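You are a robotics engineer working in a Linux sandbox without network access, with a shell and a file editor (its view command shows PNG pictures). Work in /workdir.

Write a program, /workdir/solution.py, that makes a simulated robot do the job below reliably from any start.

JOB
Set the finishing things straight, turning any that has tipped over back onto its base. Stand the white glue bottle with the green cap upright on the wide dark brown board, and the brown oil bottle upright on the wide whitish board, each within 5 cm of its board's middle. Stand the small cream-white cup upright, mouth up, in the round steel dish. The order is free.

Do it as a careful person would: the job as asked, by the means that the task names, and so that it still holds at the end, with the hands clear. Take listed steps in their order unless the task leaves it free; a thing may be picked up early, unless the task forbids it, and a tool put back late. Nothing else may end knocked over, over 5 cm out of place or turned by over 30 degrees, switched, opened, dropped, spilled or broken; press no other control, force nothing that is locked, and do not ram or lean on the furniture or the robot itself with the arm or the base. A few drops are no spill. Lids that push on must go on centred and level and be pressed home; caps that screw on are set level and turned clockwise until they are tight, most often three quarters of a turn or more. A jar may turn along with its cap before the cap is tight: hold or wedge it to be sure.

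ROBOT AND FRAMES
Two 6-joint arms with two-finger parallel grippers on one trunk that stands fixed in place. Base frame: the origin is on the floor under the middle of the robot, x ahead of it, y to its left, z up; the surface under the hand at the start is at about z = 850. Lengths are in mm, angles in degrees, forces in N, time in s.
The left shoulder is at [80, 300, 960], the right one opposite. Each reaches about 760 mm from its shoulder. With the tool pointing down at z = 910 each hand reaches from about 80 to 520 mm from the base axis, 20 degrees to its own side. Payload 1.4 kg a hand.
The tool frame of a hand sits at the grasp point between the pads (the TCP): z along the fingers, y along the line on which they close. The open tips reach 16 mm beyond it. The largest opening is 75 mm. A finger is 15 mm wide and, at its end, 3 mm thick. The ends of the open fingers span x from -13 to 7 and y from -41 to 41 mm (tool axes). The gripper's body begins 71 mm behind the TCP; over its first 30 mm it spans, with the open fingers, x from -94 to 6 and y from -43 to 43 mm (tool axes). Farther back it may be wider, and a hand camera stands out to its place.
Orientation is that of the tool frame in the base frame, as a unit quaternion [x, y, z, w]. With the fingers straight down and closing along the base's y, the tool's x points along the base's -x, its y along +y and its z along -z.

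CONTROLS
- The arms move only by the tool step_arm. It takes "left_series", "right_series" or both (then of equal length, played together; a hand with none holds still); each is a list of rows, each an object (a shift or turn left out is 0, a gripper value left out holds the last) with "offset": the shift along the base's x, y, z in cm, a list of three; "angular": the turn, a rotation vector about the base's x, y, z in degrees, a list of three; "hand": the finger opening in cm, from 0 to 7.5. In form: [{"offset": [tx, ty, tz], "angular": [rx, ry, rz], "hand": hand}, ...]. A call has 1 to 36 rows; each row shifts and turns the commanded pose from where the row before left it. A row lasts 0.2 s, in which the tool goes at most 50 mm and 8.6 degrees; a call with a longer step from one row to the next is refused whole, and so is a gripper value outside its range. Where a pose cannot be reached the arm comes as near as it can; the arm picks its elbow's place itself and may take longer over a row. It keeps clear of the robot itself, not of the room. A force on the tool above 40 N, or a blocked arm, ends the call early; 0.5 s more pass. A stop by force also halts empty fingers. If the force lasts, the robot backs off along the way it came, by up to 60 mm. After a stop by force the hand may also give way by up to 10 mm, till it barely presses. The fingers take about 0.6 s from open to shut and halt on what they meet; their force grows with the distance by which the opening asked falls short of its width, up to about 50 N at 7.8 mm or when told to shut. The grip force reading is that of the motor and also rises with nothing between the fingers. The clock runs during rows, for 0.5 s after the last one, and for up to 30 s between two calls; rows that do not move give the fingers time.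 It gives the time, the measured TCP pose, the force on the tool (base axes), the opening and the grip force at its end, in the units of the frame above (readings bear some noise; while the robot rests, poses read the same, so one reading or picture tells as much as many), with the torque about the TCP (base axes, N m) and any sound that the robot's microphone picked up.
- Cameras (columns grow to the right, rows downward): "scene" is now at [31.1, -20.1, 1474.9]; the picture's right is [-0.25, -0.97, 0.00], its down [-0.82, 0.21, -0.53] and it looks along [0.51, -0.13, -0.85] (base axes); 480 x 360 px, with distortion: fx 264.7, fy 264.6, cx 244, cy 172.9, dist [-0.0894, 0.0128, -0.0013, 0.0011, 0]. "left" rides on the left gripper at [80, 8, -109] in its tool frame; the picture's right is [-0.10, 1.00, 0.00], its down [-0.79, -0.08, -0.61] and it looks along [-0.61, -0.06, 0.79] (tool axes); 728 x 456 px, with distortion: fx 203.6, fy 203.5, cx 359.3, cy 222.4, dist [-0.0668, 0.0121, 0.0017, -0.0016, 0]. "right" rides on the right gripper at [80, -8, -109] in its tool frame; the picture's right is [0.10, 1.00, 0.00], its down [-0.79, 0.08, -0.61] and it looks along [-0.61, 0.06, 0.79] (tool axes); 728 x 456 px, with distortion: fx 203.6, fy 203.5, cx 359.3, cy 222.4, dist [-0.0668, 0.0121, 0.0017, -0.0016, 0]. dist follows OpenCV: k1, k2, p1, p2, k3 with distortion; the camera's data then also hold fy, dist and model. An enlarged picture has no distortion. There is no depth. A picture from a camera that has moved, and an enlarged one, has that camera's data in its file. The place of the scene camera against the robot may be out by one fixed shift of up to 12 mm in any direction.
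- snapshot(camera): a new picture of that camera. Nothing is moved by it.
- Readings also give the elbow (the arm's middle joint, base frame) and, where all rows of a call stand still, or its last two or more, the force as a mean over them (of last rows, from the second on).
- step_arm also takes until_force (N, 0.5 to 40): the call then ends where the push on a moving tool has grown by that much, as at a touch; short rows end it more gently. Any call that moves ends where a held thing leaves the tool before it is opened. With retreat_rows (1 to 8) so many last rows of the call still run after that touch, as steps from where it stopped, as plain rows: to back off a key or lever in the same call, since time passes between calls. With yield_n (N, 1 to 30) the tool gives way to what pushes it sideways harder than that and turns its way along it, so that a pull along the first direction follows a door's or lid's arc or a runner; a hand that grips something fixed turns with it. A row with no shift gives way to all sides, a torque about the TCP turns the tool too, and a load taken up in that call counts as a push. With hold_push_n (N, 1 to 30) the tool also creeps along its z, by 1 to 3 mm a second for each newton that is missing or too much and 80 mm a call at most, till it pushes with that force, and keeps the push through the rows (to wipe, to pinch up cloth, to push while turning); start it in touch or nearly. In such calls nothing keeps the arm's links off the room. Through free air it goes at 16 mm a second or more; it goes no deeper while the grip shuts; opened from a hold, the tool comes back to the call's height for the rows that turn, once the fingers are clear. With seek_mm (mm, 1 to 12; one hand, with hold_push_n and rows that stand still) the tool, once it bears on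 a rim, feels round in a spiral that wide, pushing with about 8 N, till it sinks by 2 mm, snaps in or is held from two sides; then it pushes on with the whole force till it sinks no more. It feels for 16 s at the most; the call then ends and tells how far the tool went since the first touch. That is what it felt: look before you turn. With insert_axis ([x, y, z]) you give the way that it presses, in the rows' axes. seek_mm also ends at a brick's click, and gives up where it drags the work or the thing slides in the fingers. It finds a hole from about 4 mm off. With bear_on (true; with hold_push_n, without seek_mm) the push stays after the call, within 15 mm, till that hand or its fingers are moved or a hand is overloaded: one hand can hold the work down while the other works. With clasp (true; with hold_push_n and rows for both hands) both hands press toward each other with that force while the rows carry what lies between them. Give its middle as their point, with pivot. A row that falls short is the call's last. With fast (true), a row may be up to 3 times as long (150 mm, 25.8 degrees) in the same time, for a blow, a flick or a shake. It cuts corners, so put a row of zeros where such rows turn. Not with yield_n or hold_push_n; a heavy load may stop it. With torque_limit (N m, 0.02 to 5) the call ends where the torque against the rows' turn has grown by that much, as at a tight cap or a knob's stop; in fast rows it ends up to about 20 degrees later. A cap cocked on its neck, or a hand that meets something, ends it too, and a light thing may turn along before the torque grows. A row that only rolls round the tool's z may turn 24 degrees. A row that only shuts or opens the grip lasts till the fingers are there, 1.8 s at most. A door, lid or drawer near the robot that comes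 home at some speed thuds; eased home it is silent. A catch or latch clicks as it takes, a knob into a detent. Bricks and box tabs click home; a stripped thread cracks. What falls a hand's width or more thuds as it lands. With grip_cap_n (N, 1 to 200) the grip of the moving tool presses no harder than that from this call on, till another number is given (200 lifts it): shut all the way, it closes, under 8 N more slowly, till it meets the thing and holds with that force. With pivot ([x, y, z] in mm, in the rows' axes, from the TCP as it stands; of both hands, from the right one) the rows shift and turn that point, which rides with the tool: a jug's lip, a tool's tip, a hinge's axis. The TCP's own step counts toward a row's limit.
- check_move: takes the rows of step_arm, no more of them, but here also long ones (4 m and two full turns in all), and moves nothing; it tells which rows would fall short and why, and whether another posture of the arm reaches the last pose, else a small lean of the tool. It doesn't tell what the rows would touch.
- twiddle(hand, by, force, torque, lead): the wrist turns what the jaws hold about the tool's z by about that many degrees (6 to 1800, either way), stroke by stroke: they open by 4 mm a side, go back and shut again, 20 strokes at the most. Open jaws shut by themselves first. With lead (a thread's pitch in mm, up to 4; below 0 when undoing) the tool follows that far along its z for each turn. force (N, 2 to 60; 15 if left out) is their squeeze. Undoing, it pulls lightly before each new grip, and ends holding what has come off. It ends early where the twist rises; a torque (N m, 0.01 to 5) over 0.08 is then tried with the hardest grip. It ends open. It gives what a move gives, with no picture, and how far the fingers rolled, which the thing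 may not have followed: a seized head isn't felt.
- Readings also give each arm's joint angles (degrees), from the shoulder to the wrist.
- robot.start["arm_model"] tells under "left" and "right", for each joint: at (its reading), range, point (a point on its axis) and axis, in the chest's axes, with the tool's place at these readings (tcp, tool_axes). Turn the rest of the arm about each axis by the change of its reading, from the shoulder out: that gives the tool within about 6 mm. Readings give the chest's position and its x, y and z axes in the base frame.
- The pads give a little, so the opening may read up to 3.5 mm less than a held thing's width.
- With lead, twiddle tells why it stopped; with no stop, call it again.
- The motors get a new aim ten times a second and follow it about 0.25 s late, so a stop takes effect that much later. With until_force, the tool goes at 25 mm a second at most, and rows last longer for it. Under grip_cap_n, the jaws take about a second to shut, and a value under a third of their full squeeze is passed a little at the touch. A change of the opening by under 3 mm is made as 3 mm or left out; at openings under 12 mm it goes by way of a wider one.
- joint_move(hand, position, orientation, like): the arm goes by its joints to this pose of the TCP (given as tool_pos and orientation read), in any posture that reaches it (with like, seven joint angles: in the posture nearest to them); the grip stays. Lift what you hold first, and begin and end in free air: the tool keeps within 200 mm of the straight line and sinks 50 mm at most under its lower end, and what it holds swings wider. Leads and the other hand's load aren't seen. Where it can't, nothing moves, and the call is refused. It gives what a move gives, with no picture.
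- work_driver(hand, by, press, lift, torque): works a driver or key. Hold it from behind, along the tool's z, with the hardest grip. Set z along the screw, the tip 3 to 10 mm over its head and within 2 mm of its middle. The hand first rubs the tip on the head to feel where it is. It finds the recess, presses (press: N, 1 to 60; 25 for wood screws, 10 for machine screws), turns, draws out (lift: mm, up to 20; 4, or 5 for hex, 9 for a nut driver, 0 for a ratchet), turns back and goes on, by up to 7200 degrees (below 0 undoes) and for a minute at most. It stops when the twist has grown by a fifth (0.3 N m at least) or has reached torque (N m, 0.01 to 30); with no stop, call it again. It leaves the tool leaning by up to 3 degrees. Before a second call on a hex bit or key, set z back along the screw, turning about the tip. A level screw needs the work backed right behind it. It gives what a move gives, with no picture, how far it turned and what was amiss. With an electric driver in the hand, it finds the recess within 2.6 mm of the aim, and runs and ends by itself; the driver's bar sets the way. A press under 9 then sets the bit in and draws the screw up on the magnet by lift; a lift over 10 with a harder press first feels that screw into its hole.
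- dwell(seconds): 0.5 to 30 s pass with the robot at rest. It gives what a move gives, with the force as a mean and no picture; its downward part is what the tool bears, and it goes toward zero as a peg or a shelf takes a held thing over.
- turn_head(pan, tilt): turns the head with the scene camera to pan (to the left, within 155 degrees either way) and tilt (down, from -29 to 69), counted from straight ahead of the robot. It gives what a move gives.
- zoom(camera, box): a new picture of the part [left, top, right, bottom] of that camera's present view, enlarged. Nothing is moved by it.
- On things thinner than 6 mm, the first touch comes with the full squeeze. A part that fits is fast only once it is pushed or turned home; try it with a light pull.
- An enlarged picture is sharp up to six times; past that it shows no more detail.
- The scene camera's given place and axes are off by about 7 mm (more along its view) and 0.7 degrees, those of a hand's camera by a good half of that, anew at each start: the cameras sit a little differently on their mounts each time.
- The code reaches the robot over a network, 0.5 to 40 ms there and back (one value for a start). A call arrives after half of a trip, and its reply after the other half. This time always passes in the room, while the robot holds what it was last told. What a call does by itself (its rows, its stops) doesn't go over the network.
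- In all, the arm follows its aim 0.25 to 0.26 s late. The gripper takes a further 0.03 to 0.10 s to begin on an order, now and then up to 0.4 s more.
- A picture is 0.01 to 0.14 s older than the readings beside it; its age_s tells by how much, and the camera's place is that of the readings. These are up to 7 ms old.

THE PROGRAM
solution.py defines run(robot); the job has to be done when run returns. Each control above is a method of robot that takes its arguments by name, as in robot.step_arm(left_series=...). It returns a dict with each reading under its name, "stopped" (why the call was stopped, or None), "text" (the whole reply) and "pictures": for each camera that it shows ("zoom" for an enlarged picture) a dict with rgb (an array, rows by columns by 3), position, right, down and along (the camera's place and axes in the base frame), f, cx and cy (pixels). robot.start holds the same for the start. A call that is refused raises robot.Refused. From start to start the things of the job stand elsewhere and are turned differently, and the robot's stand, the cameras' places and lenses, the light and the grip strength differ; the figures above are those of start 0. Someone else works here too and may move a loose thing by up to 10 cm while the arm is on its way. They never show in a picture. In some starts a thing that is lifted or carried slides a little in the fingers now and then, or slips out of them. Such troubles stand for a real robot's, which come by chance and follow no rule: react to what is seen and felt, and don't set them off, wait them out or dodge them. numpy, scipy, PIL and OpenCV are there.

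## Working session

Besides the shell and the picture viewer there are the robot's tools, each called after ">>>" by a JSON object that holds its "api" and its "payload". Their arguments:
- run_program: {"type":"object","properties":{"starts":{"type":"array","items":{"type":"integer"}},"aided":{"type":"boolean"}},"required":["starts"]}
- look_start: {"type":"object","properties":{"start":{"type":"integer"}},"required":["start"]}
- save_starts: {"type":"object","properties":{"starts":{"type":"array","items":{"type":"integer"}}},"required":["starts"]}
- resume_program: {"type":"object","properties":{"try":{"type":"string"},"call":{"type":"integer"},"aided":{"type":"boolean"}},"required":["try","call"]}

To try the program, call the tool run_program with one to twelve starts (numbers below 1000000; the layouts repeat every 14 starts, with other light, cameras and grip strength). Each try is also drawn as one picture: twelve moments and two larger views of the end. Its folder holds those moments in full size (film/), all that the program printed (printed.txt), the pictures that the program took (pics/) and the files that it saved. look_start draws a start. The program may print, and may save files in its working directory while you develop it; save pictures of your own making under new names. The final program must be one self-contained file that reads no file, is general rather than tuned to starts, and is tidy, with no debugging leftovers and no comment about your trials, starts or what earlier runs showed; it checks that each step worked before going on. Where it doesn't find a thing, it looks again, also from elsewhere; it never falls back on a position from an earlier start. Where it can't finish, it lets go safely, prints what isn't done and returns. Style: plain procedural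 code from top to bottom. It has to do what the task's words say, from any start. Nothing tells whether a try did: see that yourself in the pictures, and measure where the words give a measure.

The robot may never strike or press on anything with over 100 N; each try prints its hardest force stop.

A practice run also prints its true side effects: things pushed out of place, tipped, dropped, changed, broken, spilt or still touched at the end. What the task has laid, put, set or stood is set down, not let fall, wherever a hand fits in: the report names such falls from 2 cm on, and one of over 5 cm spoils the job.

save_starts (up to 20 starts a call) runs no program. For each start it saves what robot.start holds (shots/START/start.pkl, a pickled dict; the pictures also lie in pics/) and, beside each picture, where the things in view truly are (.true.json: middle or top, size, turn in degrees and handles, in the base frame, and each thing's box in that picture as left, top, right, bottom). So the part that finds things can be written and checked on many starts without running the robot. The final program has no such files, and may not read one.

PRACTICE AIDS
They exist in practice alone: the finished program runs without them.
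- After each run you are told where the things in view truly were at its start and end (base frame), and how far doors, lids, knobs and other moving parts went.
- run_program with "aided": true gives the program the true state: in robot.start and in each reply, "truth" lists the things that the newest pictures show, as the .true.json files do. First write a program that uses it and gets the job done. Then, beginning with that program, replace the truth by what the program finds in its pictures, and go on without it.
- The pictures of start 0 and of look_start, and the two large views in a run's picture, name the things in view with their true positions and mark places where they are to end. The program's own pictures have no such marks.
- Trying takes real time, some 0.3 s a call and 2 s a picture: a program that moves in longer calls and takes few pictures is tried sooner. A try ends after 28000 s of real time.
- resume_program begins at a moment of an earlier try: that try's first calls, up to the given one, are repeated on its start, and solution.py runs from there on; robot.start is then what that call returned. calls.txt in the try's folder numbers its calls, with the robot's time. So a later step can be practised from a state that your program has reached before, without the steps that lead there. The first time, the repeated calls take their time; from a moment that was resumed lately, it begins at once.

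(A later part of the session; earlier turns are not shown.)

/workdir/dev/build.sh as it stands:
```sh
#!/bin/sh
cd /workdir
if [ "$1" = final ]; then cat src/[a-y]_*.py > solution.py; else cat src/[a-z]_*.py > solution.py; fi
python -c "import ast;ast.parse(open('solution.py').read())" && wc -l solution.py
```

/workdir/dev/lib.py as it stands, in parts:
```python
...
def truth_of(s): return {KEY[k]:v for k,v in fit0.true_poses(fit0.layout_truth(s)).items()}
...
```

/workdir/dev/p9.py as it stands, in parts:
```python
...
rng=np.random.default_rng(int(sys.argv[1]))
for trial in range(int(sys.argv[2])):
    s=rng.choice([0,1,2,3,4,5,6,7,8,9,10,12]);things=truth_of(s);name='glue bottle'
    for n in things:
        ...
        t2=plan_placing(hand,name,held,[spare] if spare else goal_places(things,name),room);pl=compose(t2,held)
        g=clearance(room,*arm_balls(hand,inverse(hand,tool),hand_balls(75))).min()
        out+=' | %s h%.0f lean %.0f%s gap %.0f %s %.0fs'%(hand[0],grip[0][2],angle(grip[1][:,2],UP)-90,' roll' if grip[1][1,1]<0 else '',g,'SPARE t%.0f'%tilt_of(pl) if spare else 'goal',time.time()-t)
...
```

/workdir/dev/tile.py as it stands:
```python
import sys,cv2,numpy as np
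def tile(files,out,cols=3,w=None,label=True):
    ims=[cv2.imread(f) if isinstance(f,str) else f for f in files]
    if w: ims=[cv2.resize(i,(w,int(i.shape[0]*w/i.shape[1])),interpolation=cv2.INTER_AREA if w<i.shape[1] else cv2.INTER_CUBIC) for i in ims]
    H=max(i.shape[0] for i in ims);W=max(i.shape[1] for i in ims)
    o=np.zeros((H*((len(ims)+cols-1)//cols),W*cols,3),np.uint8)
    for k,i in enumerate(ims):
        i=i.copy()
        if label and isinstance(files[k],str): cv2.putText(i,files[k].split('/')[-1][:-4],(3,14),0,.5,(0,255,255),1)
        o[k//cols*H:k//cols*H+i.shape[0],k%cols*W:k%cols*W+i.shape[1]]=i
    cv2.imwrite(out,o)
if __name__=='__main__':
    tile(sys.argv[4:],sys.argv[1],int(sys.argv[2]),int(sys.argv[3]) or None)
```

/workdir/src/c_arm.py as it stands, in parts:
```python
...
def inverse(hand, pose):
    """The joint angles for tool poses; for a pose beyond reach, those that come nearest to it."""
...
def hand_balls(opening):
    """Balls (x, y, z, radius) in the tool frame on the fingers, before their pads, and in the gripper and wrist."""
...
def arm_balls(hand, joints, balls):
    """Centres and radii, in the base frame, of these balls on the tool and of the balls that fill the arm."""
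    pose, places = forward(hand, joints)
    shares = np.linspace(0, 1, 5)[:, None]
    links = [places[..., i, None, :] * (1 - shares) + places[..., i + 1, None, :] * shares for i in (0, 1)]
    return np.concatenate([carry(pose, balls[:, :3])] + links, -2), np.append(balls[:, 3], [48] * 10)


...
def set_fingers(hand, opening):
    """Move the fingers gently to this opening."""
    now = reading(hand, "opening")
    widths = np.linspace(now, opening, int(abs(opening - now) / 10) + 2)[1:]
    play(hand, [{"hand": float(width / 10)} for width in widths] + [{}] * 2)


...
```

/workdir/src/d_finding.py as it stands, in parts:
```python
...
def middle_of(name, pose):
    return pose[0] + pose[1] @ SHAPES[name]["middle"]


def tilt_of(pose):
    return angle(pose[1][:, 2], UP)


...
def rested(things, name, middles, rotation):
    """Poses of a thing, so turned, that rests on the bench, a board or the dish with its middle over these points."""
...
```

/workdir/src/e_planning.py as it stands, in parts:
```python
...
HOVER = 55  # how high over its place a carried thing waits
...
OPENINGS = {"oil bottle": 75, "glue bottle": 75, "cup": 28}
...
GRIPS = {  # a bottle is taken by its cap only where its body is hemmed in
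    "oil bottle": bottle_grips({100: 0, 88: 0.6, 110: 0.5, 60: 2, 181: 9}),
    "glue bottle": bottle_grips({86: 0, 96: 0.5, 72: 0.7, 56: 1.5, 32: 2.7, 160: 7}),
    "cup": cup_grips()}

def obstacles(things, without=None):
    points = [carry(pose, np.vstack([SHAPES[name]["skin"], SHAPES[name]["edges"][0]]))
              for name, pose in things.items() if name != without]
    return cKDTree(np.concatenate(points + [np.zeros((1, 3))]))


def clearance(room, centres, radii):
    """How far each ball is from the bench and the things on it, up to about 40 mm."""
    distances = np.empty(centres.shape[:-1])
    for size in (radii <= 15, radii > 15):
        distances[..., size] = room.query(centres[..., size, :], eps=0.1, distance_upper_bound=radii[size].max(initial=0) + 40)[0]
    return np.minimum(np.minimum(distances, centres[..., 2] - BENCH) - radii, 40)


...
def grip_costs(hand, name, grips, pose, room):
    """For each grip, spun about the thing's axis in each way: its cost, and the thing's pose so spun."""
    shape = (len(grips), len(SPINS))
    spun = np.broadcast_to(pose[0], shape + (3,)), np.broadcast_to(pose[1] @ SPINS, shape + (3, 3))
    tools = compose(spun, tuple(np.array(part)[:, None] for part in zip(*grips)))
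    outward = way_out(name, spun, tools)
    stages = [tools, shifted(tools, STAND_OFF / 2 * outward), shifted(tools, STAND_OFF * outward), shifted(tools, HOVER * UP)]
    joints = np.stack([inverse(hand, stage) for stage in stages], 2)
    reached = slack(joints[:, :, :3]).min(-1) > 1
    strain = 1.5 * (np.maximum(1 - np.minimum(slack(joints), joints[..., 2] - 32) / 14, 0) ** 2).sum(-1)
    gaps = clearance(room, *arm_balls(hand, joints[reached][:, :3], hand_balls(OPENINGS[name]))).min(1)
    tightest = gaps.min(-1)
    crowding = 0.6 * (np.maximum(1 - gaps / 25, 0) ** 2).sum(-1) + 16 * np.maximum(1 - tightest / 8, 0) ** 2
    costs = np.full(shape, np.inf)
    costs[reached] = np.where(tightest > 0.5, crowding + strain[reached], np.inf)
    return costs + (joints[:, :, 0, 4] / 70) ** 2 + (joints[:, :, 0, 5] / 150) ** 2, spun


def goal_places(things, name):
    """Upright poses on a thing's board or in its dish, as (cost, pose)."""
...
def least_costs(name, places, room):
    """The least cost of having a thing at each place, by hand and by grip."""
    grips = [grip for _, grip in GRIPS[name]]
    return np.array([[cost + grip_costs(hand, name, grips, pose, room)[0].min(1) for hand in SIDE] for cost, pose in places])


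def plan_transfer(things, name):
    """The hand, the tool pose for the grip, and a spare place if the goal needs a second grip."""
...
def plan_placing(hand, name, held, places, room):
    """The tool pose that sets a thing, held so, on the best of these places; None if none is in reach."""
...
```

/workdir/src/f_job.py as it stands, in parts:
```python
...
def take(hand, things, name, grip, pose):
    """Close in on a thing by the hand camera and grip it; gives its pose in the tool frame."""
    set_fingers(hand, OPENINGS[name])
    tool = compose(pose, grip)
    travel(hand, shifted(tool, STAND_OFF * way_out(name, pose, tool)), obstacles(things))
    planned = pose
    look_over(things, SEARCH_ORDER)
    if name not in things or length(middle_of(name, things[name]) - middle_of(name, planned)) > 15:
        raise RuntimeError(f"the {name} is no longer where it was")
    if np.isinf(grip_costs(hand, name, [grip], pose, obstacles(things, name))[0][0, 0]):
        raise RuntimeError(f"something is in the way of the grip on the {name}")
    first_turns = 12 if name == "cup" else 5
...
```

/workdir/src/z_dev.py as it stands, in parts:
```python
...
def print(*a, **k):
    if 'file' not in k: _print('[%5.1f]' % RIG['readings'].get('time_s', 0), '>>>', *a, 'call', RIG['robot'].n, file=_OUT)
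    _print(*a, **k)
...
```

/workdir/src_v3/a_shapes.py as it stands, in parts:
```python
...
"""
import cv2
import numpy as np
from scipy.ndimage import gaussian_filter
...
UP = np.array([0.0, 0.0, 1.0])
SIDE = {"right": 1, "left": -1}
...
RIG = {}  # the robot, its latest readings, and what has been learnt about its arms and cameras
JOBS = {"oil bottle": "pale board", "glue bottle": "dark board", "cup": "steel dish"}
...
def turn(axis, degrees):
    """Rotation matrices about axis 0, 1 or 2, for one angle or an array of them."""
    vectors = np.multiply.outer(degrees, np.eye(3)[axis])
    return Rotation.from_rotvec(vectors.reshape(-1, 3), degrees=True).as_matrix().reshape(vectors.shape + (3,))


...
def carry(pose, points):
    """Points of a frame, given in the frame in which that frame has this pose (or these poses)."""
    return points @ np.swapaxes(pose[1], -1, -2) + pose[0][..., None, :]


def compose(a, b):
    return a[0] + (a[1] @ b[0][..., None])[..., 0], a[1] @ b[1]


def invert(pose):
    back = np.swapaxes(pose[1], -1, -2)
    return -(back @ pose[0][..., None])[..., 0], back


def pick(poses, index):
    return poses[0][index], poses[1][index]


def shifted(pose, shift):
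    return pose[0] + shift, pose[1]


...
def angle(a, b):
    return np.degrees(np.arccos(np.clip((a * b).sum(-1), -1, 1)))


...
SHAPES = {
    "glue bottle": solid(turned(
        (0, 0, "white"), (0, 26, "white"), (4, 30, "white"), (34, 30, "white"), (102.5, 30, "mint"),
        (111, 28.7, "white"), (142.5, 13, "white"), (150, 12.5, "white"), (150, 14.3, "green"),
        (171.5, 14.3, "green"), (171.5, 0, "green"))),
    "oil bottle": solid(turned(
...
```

```bash
cd /workdir; export OMP_NUM_THREADS=1 OPENBLAS_NUM_THREADS=1; python - <<'EOF'
def sub(path, old, new):
    s=open(path).read()
    assert s.count(old)==1,(path,old,s.count(old))
    open(path,'w').write(s.replace(old,new))
e='src/e_planning.py'
sub(e,'''def obstacles(things, without=None):''','''def opening_for(name, grip):
    """How wide the fingers open round a thing; less at a bottle's cap."""
    return 48 if grip[0][2] > 150 else OPENINGS[name]


def obstacles(things, without=None):''')
sub(e,'''    """For each grip, spun about the thing's axis in each way: its cost, and the thing's pose so spun."""''','''    """For grips of one opening, each spun about the thing's axis in each way: the cost, and the thing's pose so spun."""''')
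sub(e,'hand_balls(OPENINGS[name]))).min(1)','hand_balls(opening_for(name, grips[0])))).min(1)')
sub(e,'''    grips = [grip for _, grip in GRIPS[name]]
    return np.array([[cost + grip_costs(hand, name, grips, pose, room)[0].min(1) for hand in SIDE] for cost, pose in places])
''','''    kinds = [[grip for _, grip in kind] for _, kind in groupby(GRIPS[name], lambda entry: opening_for(name, entry[1]))]
    return np.array([[cost + np.concatenate([grip_costs(hand, name, grips, pose, room)[0].min(1) for grips in kinds])
                      for hand in SIDE] for cost, pose in places])
''')
sub('src/a_shapes.py','import cv2\n','from itertools import groupby\n\nimport cv2\n')
f='src/f_job.py'
sub(f,'''    set_fingers(hand, OPENINGS[name])
    tool = compose(pose, grip)''','''    set_fingers(hand, opening_for(name, grip))
    tool = compose(pose, grip)''')
sub(f,'''    set_fingers(hand, OPENINGS[name])
    seen, score''','''    set_fingers(hand, opening_for(name, invert(held)))
    seen, score''')
sub('dev/p9.py','hand_balls(75)','hand_balls(opening_for(name,grip))')
sub('dev/p9.py','s=rng.choice([0,1,2,3,4,5,6,7,8,9,10,12])','s=rng.choice([2,3,6,6,9,9,8])')
EOF
(python dev/p9.py 2 16 > /tmp/a.txt & python dev/p9.py 3 16 > /tmp/b.txt; wait); cat /tmp/a.txt /tmp/b.txt | cut -c1-120
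```

```text
 9 at [ 562. -348.] rolled 12: | r h160 lean -0 gap 3 goal 15s
 3 at [ 520. -269.] rolled 30: | r h32 lean -0 gap 7 SPARE t90 23s | r h96 lean -0 gap 9 goal 13s
 8 at [ 514. -247.] rolled 23: | r h160 lean -0 gap 6 goal 20s
 2 at [ 531. -246.] rolled 54: | r h160 lean -10 gap 5 goal 11s
 8 at [ 517. -237.] rolled 7: | r h160 lean -0 gap 6 goal 21s
 6 at [ 588. -320.] rolled 75: | r h160 lean -10 gap 2 goal 8s
 9 at [ 566. -321.] rolled 18: | r h160 lean -10 gap 2 goal 14s
 6 at [ 546. -364.] rolled 48: | r h96 lean -0 gap 6 goal 4s
 6 at [ 568. -285.] rolled 16: | r h56 lean -10 roll gap 7 SPARE t90 9s | r h96 lean -0 gap 4 goal 4s
 8 at [ 514. -243.] rolled 31: | r h160 lean 6 gap 6 goal 22s
 6 at [ 587. -299.] rolled 32: | r h160 lean -0 gap 3 goal 9s
 8 at [ 515. -273.] rolled 33: | r h160 lean -10 gap 5 goal 22s
 3 at [ 525. -247.] rolled 33: | r h32 lean -0 gap 7 SPARE t90 24s | r h96 lean -0 gap 9 goal 15s
 2 at [ 531. -266.] rolled 29: | r h160 lean -10 gap 5 goal 11s
 9 at [ 557. -351.] rolled 47: | r h96 lean 18 gap 3 goal 14s
 8 at [ 503. -267.] rolled 26: | r h96 lean 18 gap 6 goal 14s
 9 at [ 551. -300.] rolled 3: | r h96 lean 24 roll gap 5 SPARE t0 15s | r h96 lean 18 gap 27 goal 6s
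 2 at [ 527. -267.] rolled 50: | r h160 lean -10 gap 5 goal 10s
 3 at [ 519. -287.] rolled 64: | r h160 lean -0 gap 6 goal 14s
 3 at [ 531. -255.] rolled 54: | r h160 lean -0 gap 6 goal 23s
 3 at [ 532. -251.] rolled 64: | r h160 lean -0 gap 6 goal 23s
 9 at [ 563. -341.] rolled 46: | r h32 lean -10 roll gap 7 SPARE t90 13s | r h96 lean -0 gap 9 goal 6s
 2 at [ 528. -272.] rolled 34: | r h160 lean -10 gap 5 goal 11s
 8 at [ 515. -271.] rolled 26: | r h160 lean -10 gap 5 goal 22s
 6 at [ 526. -268.] rolled 12: | r h160 lean -10 gap 5 goal 9s
 9 at [ 561. -311.] rolled 9: | r h32 lean -10 gap 6 SPARE t90 14s | r h96 lean -0 gap 9 goal 6s
 8 at [ 513. -278.] rolled 19: | r h160 lean -0 gap 6 goal 15s
 6 at [ 586. -287.] rolled 68: | r h32 lean -0 gap 2 SPARE t90 9s | r h96 lean -0 gap 4 goal 4s
 6 at [ 593. -439.] rolled 129: | r h160 lean 6 gap 6 goal 9s
 6 at [ 558. -306.] rolled 13: | r h160 lean -0 gap 6 goal 9s
 8 at [ 510. -236.] rolled 22: | r h32 lean -0 gap 7 SPARE t90 24s | r h96 lean -0 gap 9 goal 15s
 8 at [ 502. -230.] rolled 5: | r h96 lean 24 roll gap 4 SPARE t0 22s | r h96 lean 12 gap 14 goal 14s
```

```bash
cd /workdir; export OMP_NUM_THREADS=1 OPENBLAS_NUM_THREADS=1; cat > dev/p10.py <<'EOF'
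from lib import *
import lib
name={'c':'cup','o':'oil bottle'}[sys.argv[1]];rng=np.random.default_rng(5)
for trial,az in enumerate(range(0,360,int(sys.argv[2]))):
    s=rng.choice([0,1,2,3,4,5,6,7,8,9,10,12]);things=truth_of(s)
    for n in things:
        if n not in JOBS: things[n]=(np.append(things[n][0][:2],850.),things[n][1])
    RIG['front edge']=things['oil bottle'][0][0]-214
    if name=='cup':
        things['oil bottle']=(things['pale board'][0]+20*UP,np.eye(3));things['glue bottle']=(things['dark board'][0]+22*UP,np.eye(3))
    room=obstacles(things,name);skin=SHAPES[name]['skin']
    while True:
        R=turn(2,az)@turn(1,79 if name=='cup' else 90);m=middle_of(name,things[name])+[rng.uniform(-60,60),rng.uniform(-120,40) if name=='cup' else rng.uniform(-40,160),0]
        pose=pick(rested({},name,m[None],R),0)
        if room.query(carry(pose,skin))[0].min()>3: break
    things[name]=pose;out='%2d az %3d at %s:'%(s,az,middle_of(name,pose)[:2].round())
    for leg in range(3):
        try: hand,grip,pose,spare=plan_transfer(things,name)
        except RuntimeError as e: out+=' FAIL';break
        room=obstacles(things,name);tool=compose(pose,grip);held=invert(grip)
        lib.tool_pose=lambda h:shifted(tool,HOVER*UP)
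        t2=plan_placing(hand,name,held,[spare] if spare else goal_places(things,name),room);pl=compose(t2,held)
        g=clearance(room,*arm_balls(hand,inverse(hand,tool),hand_balls(opening_for(name,grip)))).min()
        out+=' | %s h%.0f l%.0f gap %.0f %s'%(hand[0],grip[0][2],angle(grip[1][:,2],UP)-90,g,'SPARE t%.0f'%tilt_of(pl) if spare else 'goal')
        things[name]=pl
        if not spare: break
    print(out,flush=True)
EOF
(python dev/p10.py c 15 > /tmp/a.txt & python dev/p10.py o 30 > /tmp/b.txt; wait); cat /tmp/a.txt /tmp/b.txt | cut -c1-120
```

```text
Still running in the background as job /tmp/bash_jobs.1000/0178da87b5fd (pid 4961).
```

```bash
sleep 5; cat /tmp/a.txt /tmp/b.txt | cut -c1-120; ps aux | grep p10 | head -3
```

```text
 8 az   0 at [447. -84.]: FAIL
 9 az  15 at [509. -78.]: FAIL
 1 az  30 at [419.  67.]: FAIL
 0 az  45 at [410. -64.]: | l h34 l58 gap 19 SPARE t0 | r h34 l71 gap 14 goal
 7 az  60 at [420.  -4.]: | l h34 l58 gap 16 SPARE t0 | r h34 l71 gap 14 goal
 8 az  75 at [446.  48.]: | l h34 l58 gap 28 SPARE t0 | r h34 l58 gap 13 goal
 2 az  90 at [440.  50.]: | l h34 l58 gap 36 SPARE t0 | r h34 l58 gap 13 goal
 0 az 105 at [423. -73.]: | r h34 l44 gap 28 goal
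12 az 120 at [402. -14.]: | r h34 l44 gap 31 goal
 2 az 135 at [451. -69.]: | r h34 l58 gap 25 goal
 3 az 150 at [467.  35.]: | r h34 l58 gap 34 goal
 8 az 165 at [441. -42.]: | r h34 l58 gap 24 goal
 1 az 180 at [474. -12.]: | r h34 l71 gap 27 goal
 9 az 195 at [ 491. -141.]: | r h34 l44 gap 26 goal
 3 az 210 at [423.  42.]: | r h34 l58 gap 23 goal
12 az 225 at [407.   9.]: | r h34 l71 gap 27 goal
 8 az 240 at [442.  26.]: | r h34 l58 gap 24 goal
 4 az 255 at [408.  35.]: | r h34 l71 gap 27 goal
 0 az 270 at [410. -15.]: | r h34 l71 gap 25 goal
 2 az 285 at [459.  21.]: | r h34 l58 gap 8 goal
 1 az 300 at [431.  21.]: | r h34 l58 gap 12 goal
 7 az 315 at [452.  65.]: | r h34 l44 gap 23 goal
 7 az 330 at [430.  -9.]: | r h34 l29 gap 31 goal
 2 az 345 at [444. -14.]: FAIL
 8 az   0 at [512. 251.]: | l h60 l-10 gap 10 SPARE t90 | l h100 l-0 gap 6 goal
 9 az  30 at [556. 206.]: | l h88 l-10 gap 5 SPARE t90 | l h100 l-0 gap 6 goal
 9 az  60 at [556. 252.]: | l h100 l-0 gap 1 goal
agent     4986  0.0  0.0   4320  2664 ?        S    18:17   0:00 grep p10
```

```bash
cd /workdir; kill -- -$(cat /tmp/bash_jobs.1000/0178da87b5fd/pid); export OMP_NUM_THREADS=1 OPENBLAS_NUM_THREADS=1; sed -i 's/    while True:/    for k in range(10**6):/; s/rng.uniform(-60,60)/rng.uniform(-60-k\/5,60)/' dev/p10.py; timeout 500 python dev/p10.py o 30 | cut -c1-120; dev/build.sh
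```

```text
 8 az   0 at [510. 251.]: | l h60 l-10 gap 10 SPARE t90 | l h100 l-0 gap 6 goal
 9 az  30 at [556. 206.]: | l h88 l-10 gap 5 SPARE t90 | l h100 l-0 gap 6 goal
 9 az  60 at [554. 252.]: | l h100 l-0 gap 1 goal
 0 az  90 at [437. 251.]: | l h181 l12 gap 11 goal
 4 az 120 at [456. 301.]: | l h100 l18 gap 11 goal
 9 az 150 at [587. 212.]: | l h100 l24 gap 9 SPARE t0 | l h100 l18 gap 31 goal
10 az 180 at [346. 152.]: | l h100 l24 gap 9 goal
12 az 210 at [455. 260.]: | l h100 l24 gap 9 goal
12 az 240 at [478. 214.]: | l h100 l6 gap 10 goal
 0 az 270 at [437. 255.]: | l h181 l-10 gap 5 goal
12 az 300 at [496. 201.]: | l h88 l-10 gap 10 SPARE t90 | l h100 l-0 gap 11 goal
 0 az 330 at [421. 194.]: | l h100 l-0 gap 11 goal
1288 solution.py
```

>>> {"api": "run_program", "payload": {"starts": [58,60,61,64,65,66,68,70], "aided": true}}

```text
start 58: the program ran to its end; ended at 433 s after 257 calls; force stops 0; side effects: none; picture: runs/012_start58/film.png
truly, at the start (base frame, mm): glue bottle middle [491.0, -253.0, 879.0], turned -1.0 degrees; walnut board middle [769.0, -6.0, 861.0], turned -17.0 degrees; oil bottle middle [564.0, 155.0, 944.0], turned -90.0 degrees; ash board middle [695.0, 219.0, 860.0], turned 88.0 degrees; oil dish middle [473.0, 27.0, 891.0], turned -85.0 degrees; spare dish top [633.0, -257.0, 864.0], turned -79.0 degrees; lid middle [488.0, -332.0, 878.0], turned -1.0 degrees; rubber stamp middle [515.0, 170.0, 889.0], turned -96.0 degrees; tape measure middle [500.0, -110.0, 883.0], turned -90.0 degrees; steel parts dish middle [633.0, -257.0, 871.0], turned -79.0 degrees; lid middle [564.0, 155.0, 1033.0], turned -90.0 degrees; duct tape middle [567.0, 40.0, 874.0], turned -90.0 degrees; oak rail middle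 [500.0, 620.0, 865.0], turned -90.0 degrees; right bench drawer middle [579.0, -515.0, 695.0], slid to 0.0 (shut 0.0, open 360.0); middle bench drawer middle [579.0, 75.0, 695.0], slid to 0.0 (shut 0.0, open 360.0); glue brush middle [770.0, -230.0, 857.0], turned -90.0 degrees
truly, at the end (base frame, mm): glue bottle middle [742.0, -14.0, 956.0], turned 70.0 degrees; walnut board middle [769.0, -6.0, 861.0], turned -17.0 degrees; oil bottle middle [696.0, 214.0, 964.0], turned -84.0 degrees; ash board middle [695.0, 219.0, 860.0], turned 88.0 degrees; oil dish middle [638.0, -259.0, 887.0], turned -152.0 degrees; spare dish top [633.0, -257.0, 864.0], turned -79.0 degrees; oak rail middle [500.0, 620.0, 865.0], turned -90.0 degrees; vice screw bar middle [285.0, -800.0, 896.0], turned to 0.0 degrees (shut 0.0, open 200.0); ash offcut middle [415.0, 740.0, 862.0], turned -60.0 degrees; vice jaw middle [360.0, -800.0, 920.0], slid to 0.0 (shut 0.0, open 80.0); walnut offcut middle [480.0, 770.0, 862.0], turned -90.0 degrees; oak stick middle [620.0, -630.0, 862.0], turned 0.0 degrees; wood shaving middle [640.0, -450.0, 852.0], turned -128.0 degrees; wood shaving middle [650.0, -520.0, 853.0], turned 8.0 degrees; rubber stamp middle [515.0, 170.0, 889.0], turned -96.0 degrees
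truly, parts that move: right bench drawer slides from 0 (shut) to 360 (open) mm: 0 at the start, 0 to 0 on the way, 0 at the end; middle bench drawer slides from 0 (shut) to 360 (open) mm: 0 at the start, 0 to 0 on the way, 0 at the end; right dowel slides from 0 (shut) to 14 (open) mm: 0 at the start, 0 to 0 on the way, 0 at the end; vice screw bar turns from 0 (shut) to 200 (open) degrees: 0 at the start, 0 to 0 on the way, 0 at the end; vice jaw slides from 0 (shut) to 80 (open) mm: 0 at the start, 0 to 0 on the way, 0 at the end
Trouble: the right arm was stopped: stopped in row 9 (right hand): the held thing left the tool; the commanded pose is now the measured one
Both bottles and the cup stand upright on their places.

start 60: the program ran to its end; ended at 306 s after 170 calls; force stops 0; side effects: none; picture: runs/012_start60/film.png
truly, at the start (base frame, mm): glue bottle middle [441.0, -253.0, 879.0], turned -1.0 degrees; walnut board middle [650.0, 10.0, 861.0], turned -82.0 degrees; oil bottle middle [514.0, 155.0, 944.0], turned -90.0 degrees; ash board middle [646.0, 303.0, 860.0], turned 90.0 degrees; oil dish middle [423.0, 27.0, 891.0], turned -85.0 degrees; spare dish top [572.0, -327.0, 864.0], turned 157.0 degrees; lid middle [438.0, -332.0, 878.0], turned -1.0 degrees; rubber stamp middle [465.0, 170.0, 889.0], turned -96.0 degrees; lid middle [514.0, 155.0, 1033.0], turned -90.0 degrees; tape measure middle [450.0, -110.0, 883.0], turned -90.0 degrees; steel parts dish middle [572.0, -327.0, 871.0], turned 157.0 degrees; duct tape middle [517.0, 40.0, 874.0], turned -90.0 degrees; middle bench drawer middle [529.0, 75.0, 695.0], slid to 0.0 (shut 0.0, open 360.0); oak rail middle [450.0, 620.0, 865.0], turned -90.0 degrees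; right dowel middle [670.0, 510.0, 898.0], slid to 0.0 (shut 0.0, open 14.0); right bench drawer middle [529.0, -515.0, 695.0], slid to 0.0 (shut 0.0, open 360.0)
truly, at the end (base frame, mm): glue bottle middle [650.0, 14.0, 956.0], turned 59.0 degrees; walnut board middle [650.0, 10.0, 861.0], turned -82.0 degrees; oil bottle middle [642.0, 308.0, 964.0], turned -74.0 degrees; ash board middle [646.0, 303.0, 860.0], turned 90.0 degrees; oil dish middle [574.0, -329.0, 887.0], turned -165.0 degrees; spare dish top [572.0, -327.0, 864.0], turned 157.0 degrees; oak rail middle [450.0, 620.0, 865.0], turned -90.0 degrees; vice screw bar middle [235.0, -800.0, 896.0], turned to 0.0 degrees (shut 0.0, open 200.0); vice jaw middle [310.0, -800.0, 920.0], slid to 0.0 (shut 0.0, open 80.0); walnut offcut middle [430.0, 770.0, 862.0], turned -90.0 degrees; oak stick middle [570.0, -630.0, 862.0], turned 0.0 degrees; wood shaving middle [590.0, -450.0, 852.0], turned -128.0 degrees; wood shaving middle [600.0, -520.0, 853.0], turned 8.0 degrees; rubber stamp middle [465.0, 170.0, 889.0], turned -96.0 degrees; steel parts dish middle [572.0, -327.0, 871.0], turned 157.0 degrees; walnut stick middle [570.0, -705.0, 862.0], turned 5.0 degrees
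truly, parts that move: middle bench drawer slides from 0 (shut) to 360 (open) mm: 0 at the start, 0 to 0 on the way, 0 at the end; right dowel slides from 0 (shut) to 14 (open) mm: 0 at the start, 0 to 0 on the way, 0 at the end; right bench drawer slides from 0 (shut) to 360 (open) mm: 0 at the start, 0 to 0 on the way, 0 at the end; vice jaw slides from 0 (shut) to 80 (open) mm: 0 at the start, 0 to 0 on the way, 0 at the end; vice screw bar turns from 0 (shut) to 200 (open) degrees: 0 at the start, 0 to 0 on the way, 0 at the end
Both bottles and the cup stand upright on their places.

start 61: the program ran to its end; ended at 337 s after 187 calls; force stops 0; side effects: none; picture: runs/012_start61/film.png
truly, at the start (base frame, mm): glue bottle middle [346.0, -210.0, 880.0], turned -9.0 degrees; walnut board middle [650.0, 10.0, 861.0], turned -82.0 degrees; oil bottle middle [514.0, 155.0, 944.0], turned -90.0 degrees; ash board middle [555.0, 364.0, 860.0], turned 4.0 degrees; oil dish middle [423.0, 27.0, 891.0], turned -85.0 degrees; spare dish top [517.0, -256.0, 864.0], turned 9.0 degrees; lid middle [333.0, -288.0, 880.0], turned -9.0 degrees; steel parts dish middle [517.0, -256.0, 871.0], turned 9.0 degrees; rubber stamp middle [465.0, 170.0, 889.0], turned -96.0 degrees; tape measure middle [450.0, -110.0, 883.0], turned -90.0 degrees; lid middle [514.0, 155.0, 1033.0], turned -90.0 degrees; duct tape middle [517.0, 40.0, 874.0], turned -90.0 degrees; wood shaving middle [600.0, -520.0, 853.0], turned 8.0 degrees; right bench drawer middle [529.0, -515.0, 695.0], slid to 0.0 (shut 0.0, open 360.0); wood shaving middle [650.0, -490.0, 854.0], turned -146.0 degrees; middle bench drawer middle [529.0, 75.0, 695.0], slid to 0.0 (shut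 0.0, open 360.0)
truly, at the end (base frame, mm): glue bottle middle [655.0, 12.0, 956.0], turned -155.0 degrees; walnut board middle [650.0, 10.0, 861.0], turned -82.0 degrees; oil bottle middle [561.0, 367.0, 964.0], turned -68.0 degrees; ash board middle [555.0, 364.0, 860.0], turned 4.0 degrees; oil dish middle [520.0, -256.0, 887.0], turned -150.0 degrees; spare dish top [517.0, -256.0, 864.0], turned 9.0 degrees; oak rail middle [450.0, 620.0, 865.0], turned -90.0 degrees; ash offcut middle [365.0, 740.0, 862.0], turned -60.0 degrees; vice jaw middle [310.0, -800.0, 920.0], slid to 0.0 (shut 0.0, open 80.0); vice screw bar middle [235.0, -800.0, 896.0], turned to 0.0 degrees (shut 0.0, open 200.0); lid middle [561.0, 367.0, 1053.0], turned -68.0 degrees; walnut offcut middle [430.0, 770.0, 862.0], turned -90.0 degrees; oak stick middle [570.0, -630.0, 862.0], turned 0.0 degrees; wood shaving middle [590.0, -450.0, 852.0], turned -128.0 degrees; wood shaving middle [600.0, -520.0, 853.0], turned 8.0 degrees; steel parts dish middle [517.0, -256.0, 871.0], turned 9.0 degrees
truly, parts that move: right bench drawer slides from 0 (shut) to 360 (open) mm: 0 at the start, 0 to 0 on the way, 0 at the end; middle bench drawer slides from 0 (shut) to 360 (open) mm: 0 at the start, 0 to 0 on the way, 0 at the end; right dowel slides from 0 (shut) to 14 (open) mm: 0 at the start, 0 to 0 on the way, 0 at the end; vice screw bar turns from 0 (shut) to 200 (open) degrees: 0 at the start, 0 to 0 on the way, 0 at the end; vice jaw slides from 0 (shut) to 80 (open) mm: 0 at the start, 0 to 0 on the way, 0 at the end; left dowel slides from 0 (shut) to 14 (open) mm: 0 at the start, 0 to 0 on the way, 0 at the end
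Both bottles and the cup stand upright on their places.

start 64: the program ran to its end; ended at 333 s after 188 calls; force stops 0; side effects: none; picture: runs/012_start64/film.png
truly, at the start (base frame, mm): glue bottle middle [491.0, -253.0, 879.0], turned -1.0 degrees; walnut board middle [700.0, 10.0, 861.0], turned -82.0 degrees; oil bottle middle [564.0, 155.0, 944.0], turned -90.0 degrees; ash board middle [674.0, 273.0, 860.0], turned 87.0 degrees; oil dish middle [473.0, 27.0, 891.0], turned -85.0 degrees; spare dish top [617.0, -261.0, 864.0], turned 117.0 degrees; rubber stamp middle [515.0, 170.0, 889.0], turned -96.0 degrees; lid middle [488.0, -332.0, 878.0], turned -1.0 degrees; lid middle [564.0, 155.0, 1033.0], turned -90.0 degrees; vice jaw middle [360.0, -800.0, 920.0], slid to 0.0 (shut 0.0, open 80.0); oak stick middle [620.0, -630.0, 862.0], turned 0.0 degrees; right bench drawer middle [579.0, -515.0, 695.0], slid to 0.0 (shut 0.0, open 360.0); duct tape middle [567.0, 40.0, 874.0], turned -90.0 degrees; oak rail middle [500.0, 620.0, 865.0], turned -90.0 degrees; walnut stick middle [620.0, -705.0, 862.0], turned 5.0 degrees; middle bench drawer middle [579.0, 75.0, 695.0], slid to 0.0 (shut 0.0, open 360.0)
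truly, at the end (base frame, mm): glue bottle middle [704.0, 12.0, 956.0], turned 45.0 degrees; walnut board middle [700.0, 10.0, 861.0], turned -82.0 degrees; oil bottle middle [679.0, 275.0, 964.0], turned -71.0 degrees; ash board middle [674.0, 273.0, 860.0], turned 87.0 degrees; oil dish middle [618.0, -262.0, 887.0], turned -168.0 degrees; spare dish top [617.0, -261.0, 864.0], turned 117.0 degrees; oak rail middle [500.0, 620.0, 865.0], turned -90.0 degrees; vice screw bar middle [285.0, -800.0, 896.0], turned to 0.0 degrees (shut 0.0, open 200.0); ash offcut middle [415.0, 740.0, 862.0], turned -60.0 degrees; vice jaw middle [360.0, -800.0, 920.0], slid to 0.0 (shut 0.0, open 80.0); walnut offcut middle [480.0, 770.0, 862.0], turned -90.0 degrees; oak stick middle [620.0, -630.0, 862.0], turned 0.0 degrees; wood shaving middle [640.0, -450.0, 852.0], turned -128.0 degrees; wood shaving middle [650.0, -520.0, 853.0], turned 8.0 degrees; rubber stamp middle [513.0, 171.0, 889.0], turned -98.0 degrees
truly, parts that move: vice jaw slides from 0 (shut) to 80 (open) mm: 0 at the start, 0 to 0 on the way, 0 at the end; right bench drawer slides from 0 (shut) to 360 (open) mm: 0 at the start, 0 to 0 on the way, 0 at the end; middle bench drawer slides from 0 (shut) to 360 (open) mm: 0 at the start, 0 to 0 on the way, 0 at the end; right dowel slides from 0 (shut) to 14 (open) mm: 0 at the start, 0 to 0 on the way, 0 at the end; vice screw bar turns from 0 (shut) to 200 (open) degrees: 0 at the start, 0 to 0 on the way, 0 at the end
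Both bottles and the cup stand upright on their places.

start 65: the program ran to its end; ended at 338 s after 192 calls; force stops 0; side effects: none; picture: runs/012_start65/film.png
truly, at the start (base frame, mm): glue bottle middle [541.0, -303.0, 879.0], turned -1.0 degrees; walnut board middle [742.0, -60.0, 861.0], turned -90.0 degrees; oil bottle middle [614.0, 105.0, 944.0], turned -90.0 degrees; ash board middle [746.0, 255.0, 860.0], turned 86.0 degrees; oil dish middle [523.0, -23.0, 891.0], turned -85.0 degrees; spare dish top [669.0, -339.0, 864.0], turned -61.0 degrees; rubber stamp middle [565.0, 120.0, 889.0], turned -96.0 degrees; lid middle [538.0, -382.0, 878.0], turned -1.0 degrees; oak rail middle [550.0, 570.0, 865.0], turned -90.0 degrees; vice screw bar middle [335.0, -850.0, 896.0], turned to 0.0 degrees (shut 0.0, open 200.0); vice jaw middle [410.0, -850.0, 920.0], slid to 0.0 (shut 0.0, open 80.0); lid middle [614.0, 105.0, 1033.0], turned -90.0 degrees; right bench drawer middle [629.0, -565.0, 695.0], slid to 0.0 (shut 0.0, open 360.0); oak stick middle [670.0, -680.0, 862.0], turned 0.0 degrees; duct tape middle [617.0, -10.0, 874.0], turned -90.0 degrees; ash offcut middle [465.0, 690.0, 862.0], turned -60.0 degrees
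truly, at the end (base frame, mm): glue bottle middle [749.0, -52.0, 956.0], turned 45.0 degrees; walnut board middle [742.0, -60.0, 861.0], turned -90.0 degrees; oil bottle middle [744.0, 248.0, 964.0], turned -69.0 degrees; ash board middle [746.0, 255.0, 860.0], turned 86.0 degrees; oil dish middle [670.0, -340.0, 887.0], turned -169.0 degrees; spare dish top [669.0, -339.0, 864.0], turned -61.0 degrees; ash offcut middle [465.0, 690.0, 862.0], turned -60.0 degrees; oak rail middle [550.0, 570.0, 865.0], turned -90.0 degrees; vice screw bar middle [335.0, -850.0, 896.0], turned to 0.0 degrees (shut 0.0, open 200.0); walnut offcut middle [530.0, 720.0, 862.0], turned -90.0 degrees; vice jaw middle [410.0, -850.0, 920.0], slid to 0.0 (shut 0.0, open 80.0)
truly, parts that move: vice screw bar turns from 0 (shut) to 200 (open) degrees: 0 at the start, 0 to 0 on the way, 0 at the end; vice jaw slides from 0 (shut) to 80 (open) mm: 0 at the start, 0 to 0 on the way, 0 at the end; right bench drawer slides from 0 (shut) to 360 (open) mm: 0 at the start, 0 to 0 on the way, 0 at the end; right dowel slides from 0 (shut) to 14 (open) mm: 0 at the start, 0 to 0 on the way, 0 at the end; middle bench drawer slides from 0 (shut) to 360 (open) mm: 0 at the start, 0 to 0 on the way, 0 at the end; left bench drawer slides from 0 (shut) to 360 (open) mm: 0 at the start, 0 to 0 on the way, 0 at the end
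Trouble: the cup lies otherwise than it seemed
Both bottles and the cup stand upright on their places.

start 66: the program ran to its end; ended at 294 s after 169 calls; force stops 0; side effects: none; picture: runs/012_start66/film.png
truly, at the start (base frame, mm): glue bottle middle [441.0, -303.0, 879.0], turned -1.0 degrees; walnut board middle [725.0, -98.0, 861.0], turned -177.0 degrees; oil bottle middle [514.0, 105.0, 944.0], turned -90.0 degrees; ash board middle [560.0, 234.0, 860.0], turned 6.0 degrees; oil dish middle [423.0, -23.0, 891.0], turned -85.0 degrees; spare dish top [564.0, -344.0, 864.0], turned -158.0 degrees; rubber stamp middle [465.0, 120.0, 889.0], turned -96.0 degrees; lid middle [438.0, -382.0, 878.0], turned -1.0 degrees; oak rail middle [450.0, 570.0, 865.0], turned -90.0 degrees; lid middle [514.0, 105.0, 1033.0], turned -90.0 degrees; right bench drawer middle [529.0, -565.0, 695.0], slid to 0.0 (shut 0.0, open 360.0); oak stick middle [570.0, -680.0, 862.0], turned 0.0 degrees; right dowel middle [670.0, 460.0, 898.0], slid to 0.0 (shut 0.0, open 14.0); steel parts dish middle [564.0, -344.0, 871.0], turned -158.0 degrees; walnut stick middle [570.0, -755.0, 862.0], turned 5.0 degrees; duct tape middle [517.0, -10.0, 874.0], turned -90.0 degrees
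truly, at the end (base frame, mm): glue bottle middle [714.0, -88.0, 956.0], turned 30.0 degrees; walnut board middle [725.0, -98.0, 861.0], turned -177.0 degrees; oil bottle middle [559.0, 227.0, 964.0], turned -74.0 degrees; ash board middle [560.0, 234.0, 860.0], turned 6.0 degrees; oil dish middle [562.0, -345.0, 887.0], turned -161.0 degrees; spare dish top [564.0, -344.0, 864.0], turned -158.0 degrees; oak rail middle [450.0, 570.0, 865.0], turned -90.0 degrees; ash offcut middle [365.0, 690.0, 862.0], turned -60.0 degrees; walnut offcut middle [430.0, 720.0, 862.0], turned -90.0 degrees; wood shaving middle [590.0, -500.0, 852.0], turned -128.0 degrees; steel parts dish middle [564.0, -344.0, 871.0], turned -158.0 degrees; vice jaw middle [310.0, -850.0, 920.0], slid to 0.0 (shut 0.0, open 80.0); vice screw bar middle [235.0, -850.0, 896.0], turned to 0.0 degrees (shut 0.0, open 200.0); wood shaving middle [600.0, -570.0, 853.0], turned 8.0 degrees; oak stick middle [570.0, -680.0, 862.0], turned 0.0 degrees; tape measure middle [450.0, -160.0, 883.0], turned -90.0 degrees
truly, parts that move: right bench drawer slides from 0 (shut) to 360 (open) mm: 0 at the start, 0 to 0 on the way, 0 at the end; right dowel slides from 0 (shut) to 14 (open) mm: 0 at the start, 0 to 0 on the way, 0 at the end; middle bench drawer slides from 0 (shut) to 360 (open) mm: 0 at the start, 0 to 0 on the way, 0 at the end; vice screw bar turns from 0 (shut) to 200 (open) degrees: 0 at the start, 0 to 0 on the way, 0 at the end; vice jaw slides from 0 (shut) to 80 (open) mm: 0 at the start, 0 to 0 on the way, 0 at the end
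Both bottles and the cup stand upright on their places.

start 68: the program ran to its end; ended at 310 s after 177 calls; force stops 0; side effects: none; picture: runs/012_start68/film.png
truly, at the start (base frame, mm): glue bottle middle [441.0, -303.0, 879.0], turned -1.0 degrees; walnut board middle [661.0, -37.0, 861.0], turned 91.0 degrees; oil bottle middle [514.0, 105.0, 944.0], turned -90.0 degrees; ash board middle [620.0, 224.0, 860.0], turned 90.0 degrees; oil dish middle [423.0, -23.0, 891.0], turned -85.0 degrees; spare dish top [549.0, -390.0, 864.0], turned 87.0 degrees; rubber stamp middle [465.0, 120.0, 889.0], turned -96.0 degrees; lid middle [438.0, -382.0, 878.0], turned -1.0 degrees; oak rail middle [450.0, 570.0, 865.0], turned -90.0 degrees; lid middle [514.0, 105.0, 1033.0], turned -90.0 degrees; steel parts dish middle [549.0, -390.0, 871.0], turned 87.0 degrees; right bench drawer middle [529.0, -565.0, 695.0], slid to 0.0 (shut 0.0, open 360.0); oak stick middle [570.0, -680.0, 862.0], turned 0.0 degrees; vice jaw middle [310.0, -850.0, 920.0], slid to 0.0 (shut 0.0, open 80.0); right dowel middle [670.0, 460.0, 898.0], slid to 0.0 (shut 0.0, open 14.0); walnut stick middle [570.0, -755.0, 862.0], turned 5.0 degrees
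truly, at the end (base frame, mm): glue bottle middle [666.0, -28.0, 956.0], turned 45.0 degrees; walnut board middle [661.0, -37.0, 861.0], turned 91.0 degrees; oil bottle middle [621.0, 224.0, 964.0], turned -75.0 degrees; ash board middle [620.0, 224.0, 860.0], turned 90.0 degrees; oil dish middle [551.0, -391.0, 887.0], turned -156.0 degrees; spare dish top [549.0, -390.0, 864.0], turned 87.0 degrees; oak rail middle [450.0, 570.0, 865.0], turned -90.0 degrees; ash offcut middle [365.0, 690.0, 862.0], turned -60.0 degrees; walnut offcut middle [430.0, 720.0, 862.0], turned -90.0 degrees; steel parts dish middle [549.0, -390.0, 871.0], turned 87.0 degrees; vice jaw middle [310.0, -850.0, 920.0], slid to 0.0 (shut 0.0, open 80.0); vice screw bar middle [235.0, -850.0, 896.0], turned to 0.0 degrees (shut 0.0, open 200.0); wood shaving middle [590.0, -500.0, 852.0], turned -128.0 degrees; wood shaving middle [600.0, -570.0, 853.0], turned 8.0 degrees; oak stick middle [570.0, -680.0, 862.0], turned 0.0 degrees; tape measure middle [450.0, -160.0, 883.0], turned -90.0 degrees
truly, parts that move: right bench drawer slides from 0 (shut) to 360 (open) mm: 0 at the start, 0 to 0 on the way, 0 at the end; vice jaw slides from 0 (shut) to 80 (open) mm: 0 at the start, 0 to 0 on the way, 0 at the end; right dowel slides from 0 (shut) to 14 (open) mm: 0 at the start, 0 to 0 on the way, 0 at the end; middle bench drawer slides from 0 (shut) to 360 (open) mm: 0 at the start, 0 to 0 on the way, 0 at the end; vice screw bar turns from 0 (shut) to 200 (open) degrees: 0 at the start, 0 to 0 on the way, 0 at the end
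Both bottles and the cup stand upright on their places.

start 70: the program ran to its end; ended at 295 s after 167 calls; force stops 0; side effects: none; picture: runs/012_start70/film.png
truly, at the start (base frame, mm): glue bottle middle [347.0, -272.0, 880.0], turned -17.0 degrees; walnut board middle [714.0, -91.0, 861.0], turned 179.0 degrees; oil bottle middle [514.0, 105.0, 944.0], turned -90.0 degrees; ash board middle [596.0, 229.0, 860.0], turned -5.0 degrees; oil dish middle [423.0, -23.0, 891.0], turned -85.0 degrees; lid middle [323.0, -348.0, 880.0], turned -17.0 degrees; steel parts dish middle [513.0, -377.0, 871.0], turned 128.0 degrees; tape measure middle [450.0, -160.0, 883.0], turned -90.0 degrees; rubber stamp middle [465.0, 120.0, 889.0], turned -96.0 degrees; oak rail middle [450.0, 570.0, 865.0], turned -90.0 degrees; lid middle [514.0, 105.0, 1033.0], turned -90.0 degrees; wood shaving middle [590.0, -500.0, 852.0], turned -128.0 degrees; duct tape middle [517.0, -10.0, 874.0], turned -90.0 degrees; right dowel middle [670.0, 460.0, 898.0], slid to 0.0 (shut 0.0, open 14.0); glue brush middle [720.0, -280.0, 857.0], turned -90.0 degrees; wood shaving middle [600.0, -570.0, 853.0], turned 8.0 degrees
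truly, at the end (base frame, mm): glue bottle middle [722.0, -94.0, 956.0], turned -177.0 degrees; walnut board middle [714.0, -91.0, 861.0], turned 179.0 degrees; oil bottle middle [597.0, 224.0, 964.0], turned -73.0 degrees; ash board middle [596.0, 229.0, 860.0], turned -5.0 degrees; oil dish middle [512.0, -379.0, 887.0], turned -164.0 degrees; spare dish top [513.0, -377.0, 864.0], turned 128.0 degrees; oak rail middle [450.0, 570.0, 865.0], turned -90.0 degrees; ash offcut middle [365.0, 690.0, 862.0], turned -60.0 degrees; steel parts dish middle [513.0, -377.0, 871.0], turned 128.0 degrees; walnut offcut middle [430.0, 720.0, 862.0], turned -90.0 degrees; vice jaw middle [310.0, -850.0, 920.0], slid to 0.0 (shut 0.0, open 80.0); wood shaving middle [590.0, -500.0, 852.0], turned -128.0 degrees; vice screw bar middle [235.0, -850.0, 896.0], turned to 0.0 degrees (shut 0.0, open 200.0); wood shaving middle [600.0, -570.0, 853.0], turned 8.0 degrees; oak stick middle [570.0, -680.0, 862.0], turned 0.0 degrees; tape measure middle [450.0, -160.0, 883.0], turned -90.0 degrees
truly, parts that move: right dowel slides from 0 (shut) to 14 (open) mm: 0 at the start, 0 to 0 on the way, 0 at the end; middle bench drawer slides from 0 (shut) to 360 (open) mm: 0 at the start, 0 to 0 on the way, 0 at the end; vice jaw slides from 0 (shut) to 80 (open) mm: 0 at the start, 0 to 0 on the way, 0 at the end; vice screw bar turns from 0 (shut) to 200 (open) degrees: 0 at the start, 0 to 0 on the way, 0 at the end; right bench drawer slides from 0 (shut) to 360 (open) mm: 0 at the start, 0 to 0 on the way, 0 at the end; left bench drawer slides from 0 (shut) to 360 (open) mm: 0 at the start, 0 to 0 on the way, 0 at the end
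Both bottles and the cup stand upright on their places.
```

```bash
cd /workdir; ls; ls src dev; wc -l src/*; cat dev/build.sh
```

```text
dev
pics
runs
shots
solution.py
src
src_v1
src_v2
src_v3
start0
dev:
build.sh
e1.py
exp1.py
exp2.py
exp3.py
fit0.py
geo.py
kin.py
lib.py
m0.png
m1.png
m2.png
mont.py
o1
o2
o3
o4
p1.py
p10.py
p2.py
p3.py
p4.py
p5.py
p6.py
p7.py
p8.py
p9.py
q1.py
q2.py
q3.py
r1.py
r2.py
r3.py
r4.py
r5.py
r6.py
s1.py
s2.py
s3.py
s4.py
s5.py
s6.py
show.py
summ.py
t.png
t1.py
t2.png
t2.py
t3.py
t4.py
t5.py
t6.py
t7.py
t8.py
t_cup.png
t_dish.png
t_glue.png
t_oil.png
tile.py

src:
a_shapes.py
b_seeing.py
c_arm.py
d_finding.py
e_planning.py
f_job.py
z_dev.py
  154 src/a_shapes.py
  167 src/b_seeing.py
  147 src/c_arm.py
  279 src/d_finding.py
  172 src/e_planning.py
  269 src/f_job.py
  100 src/z_dev.py
 1288 total
#!/bin/sh
cd /workdir
if [ "$1" = final ]; then cat src/[a-y]_*.py > solution.py; else cat src/[a-z]_*.py > solution.py; fi
python -c "import ast;ast.parse(open('solution.py').read())" && wc -l solution.py
```

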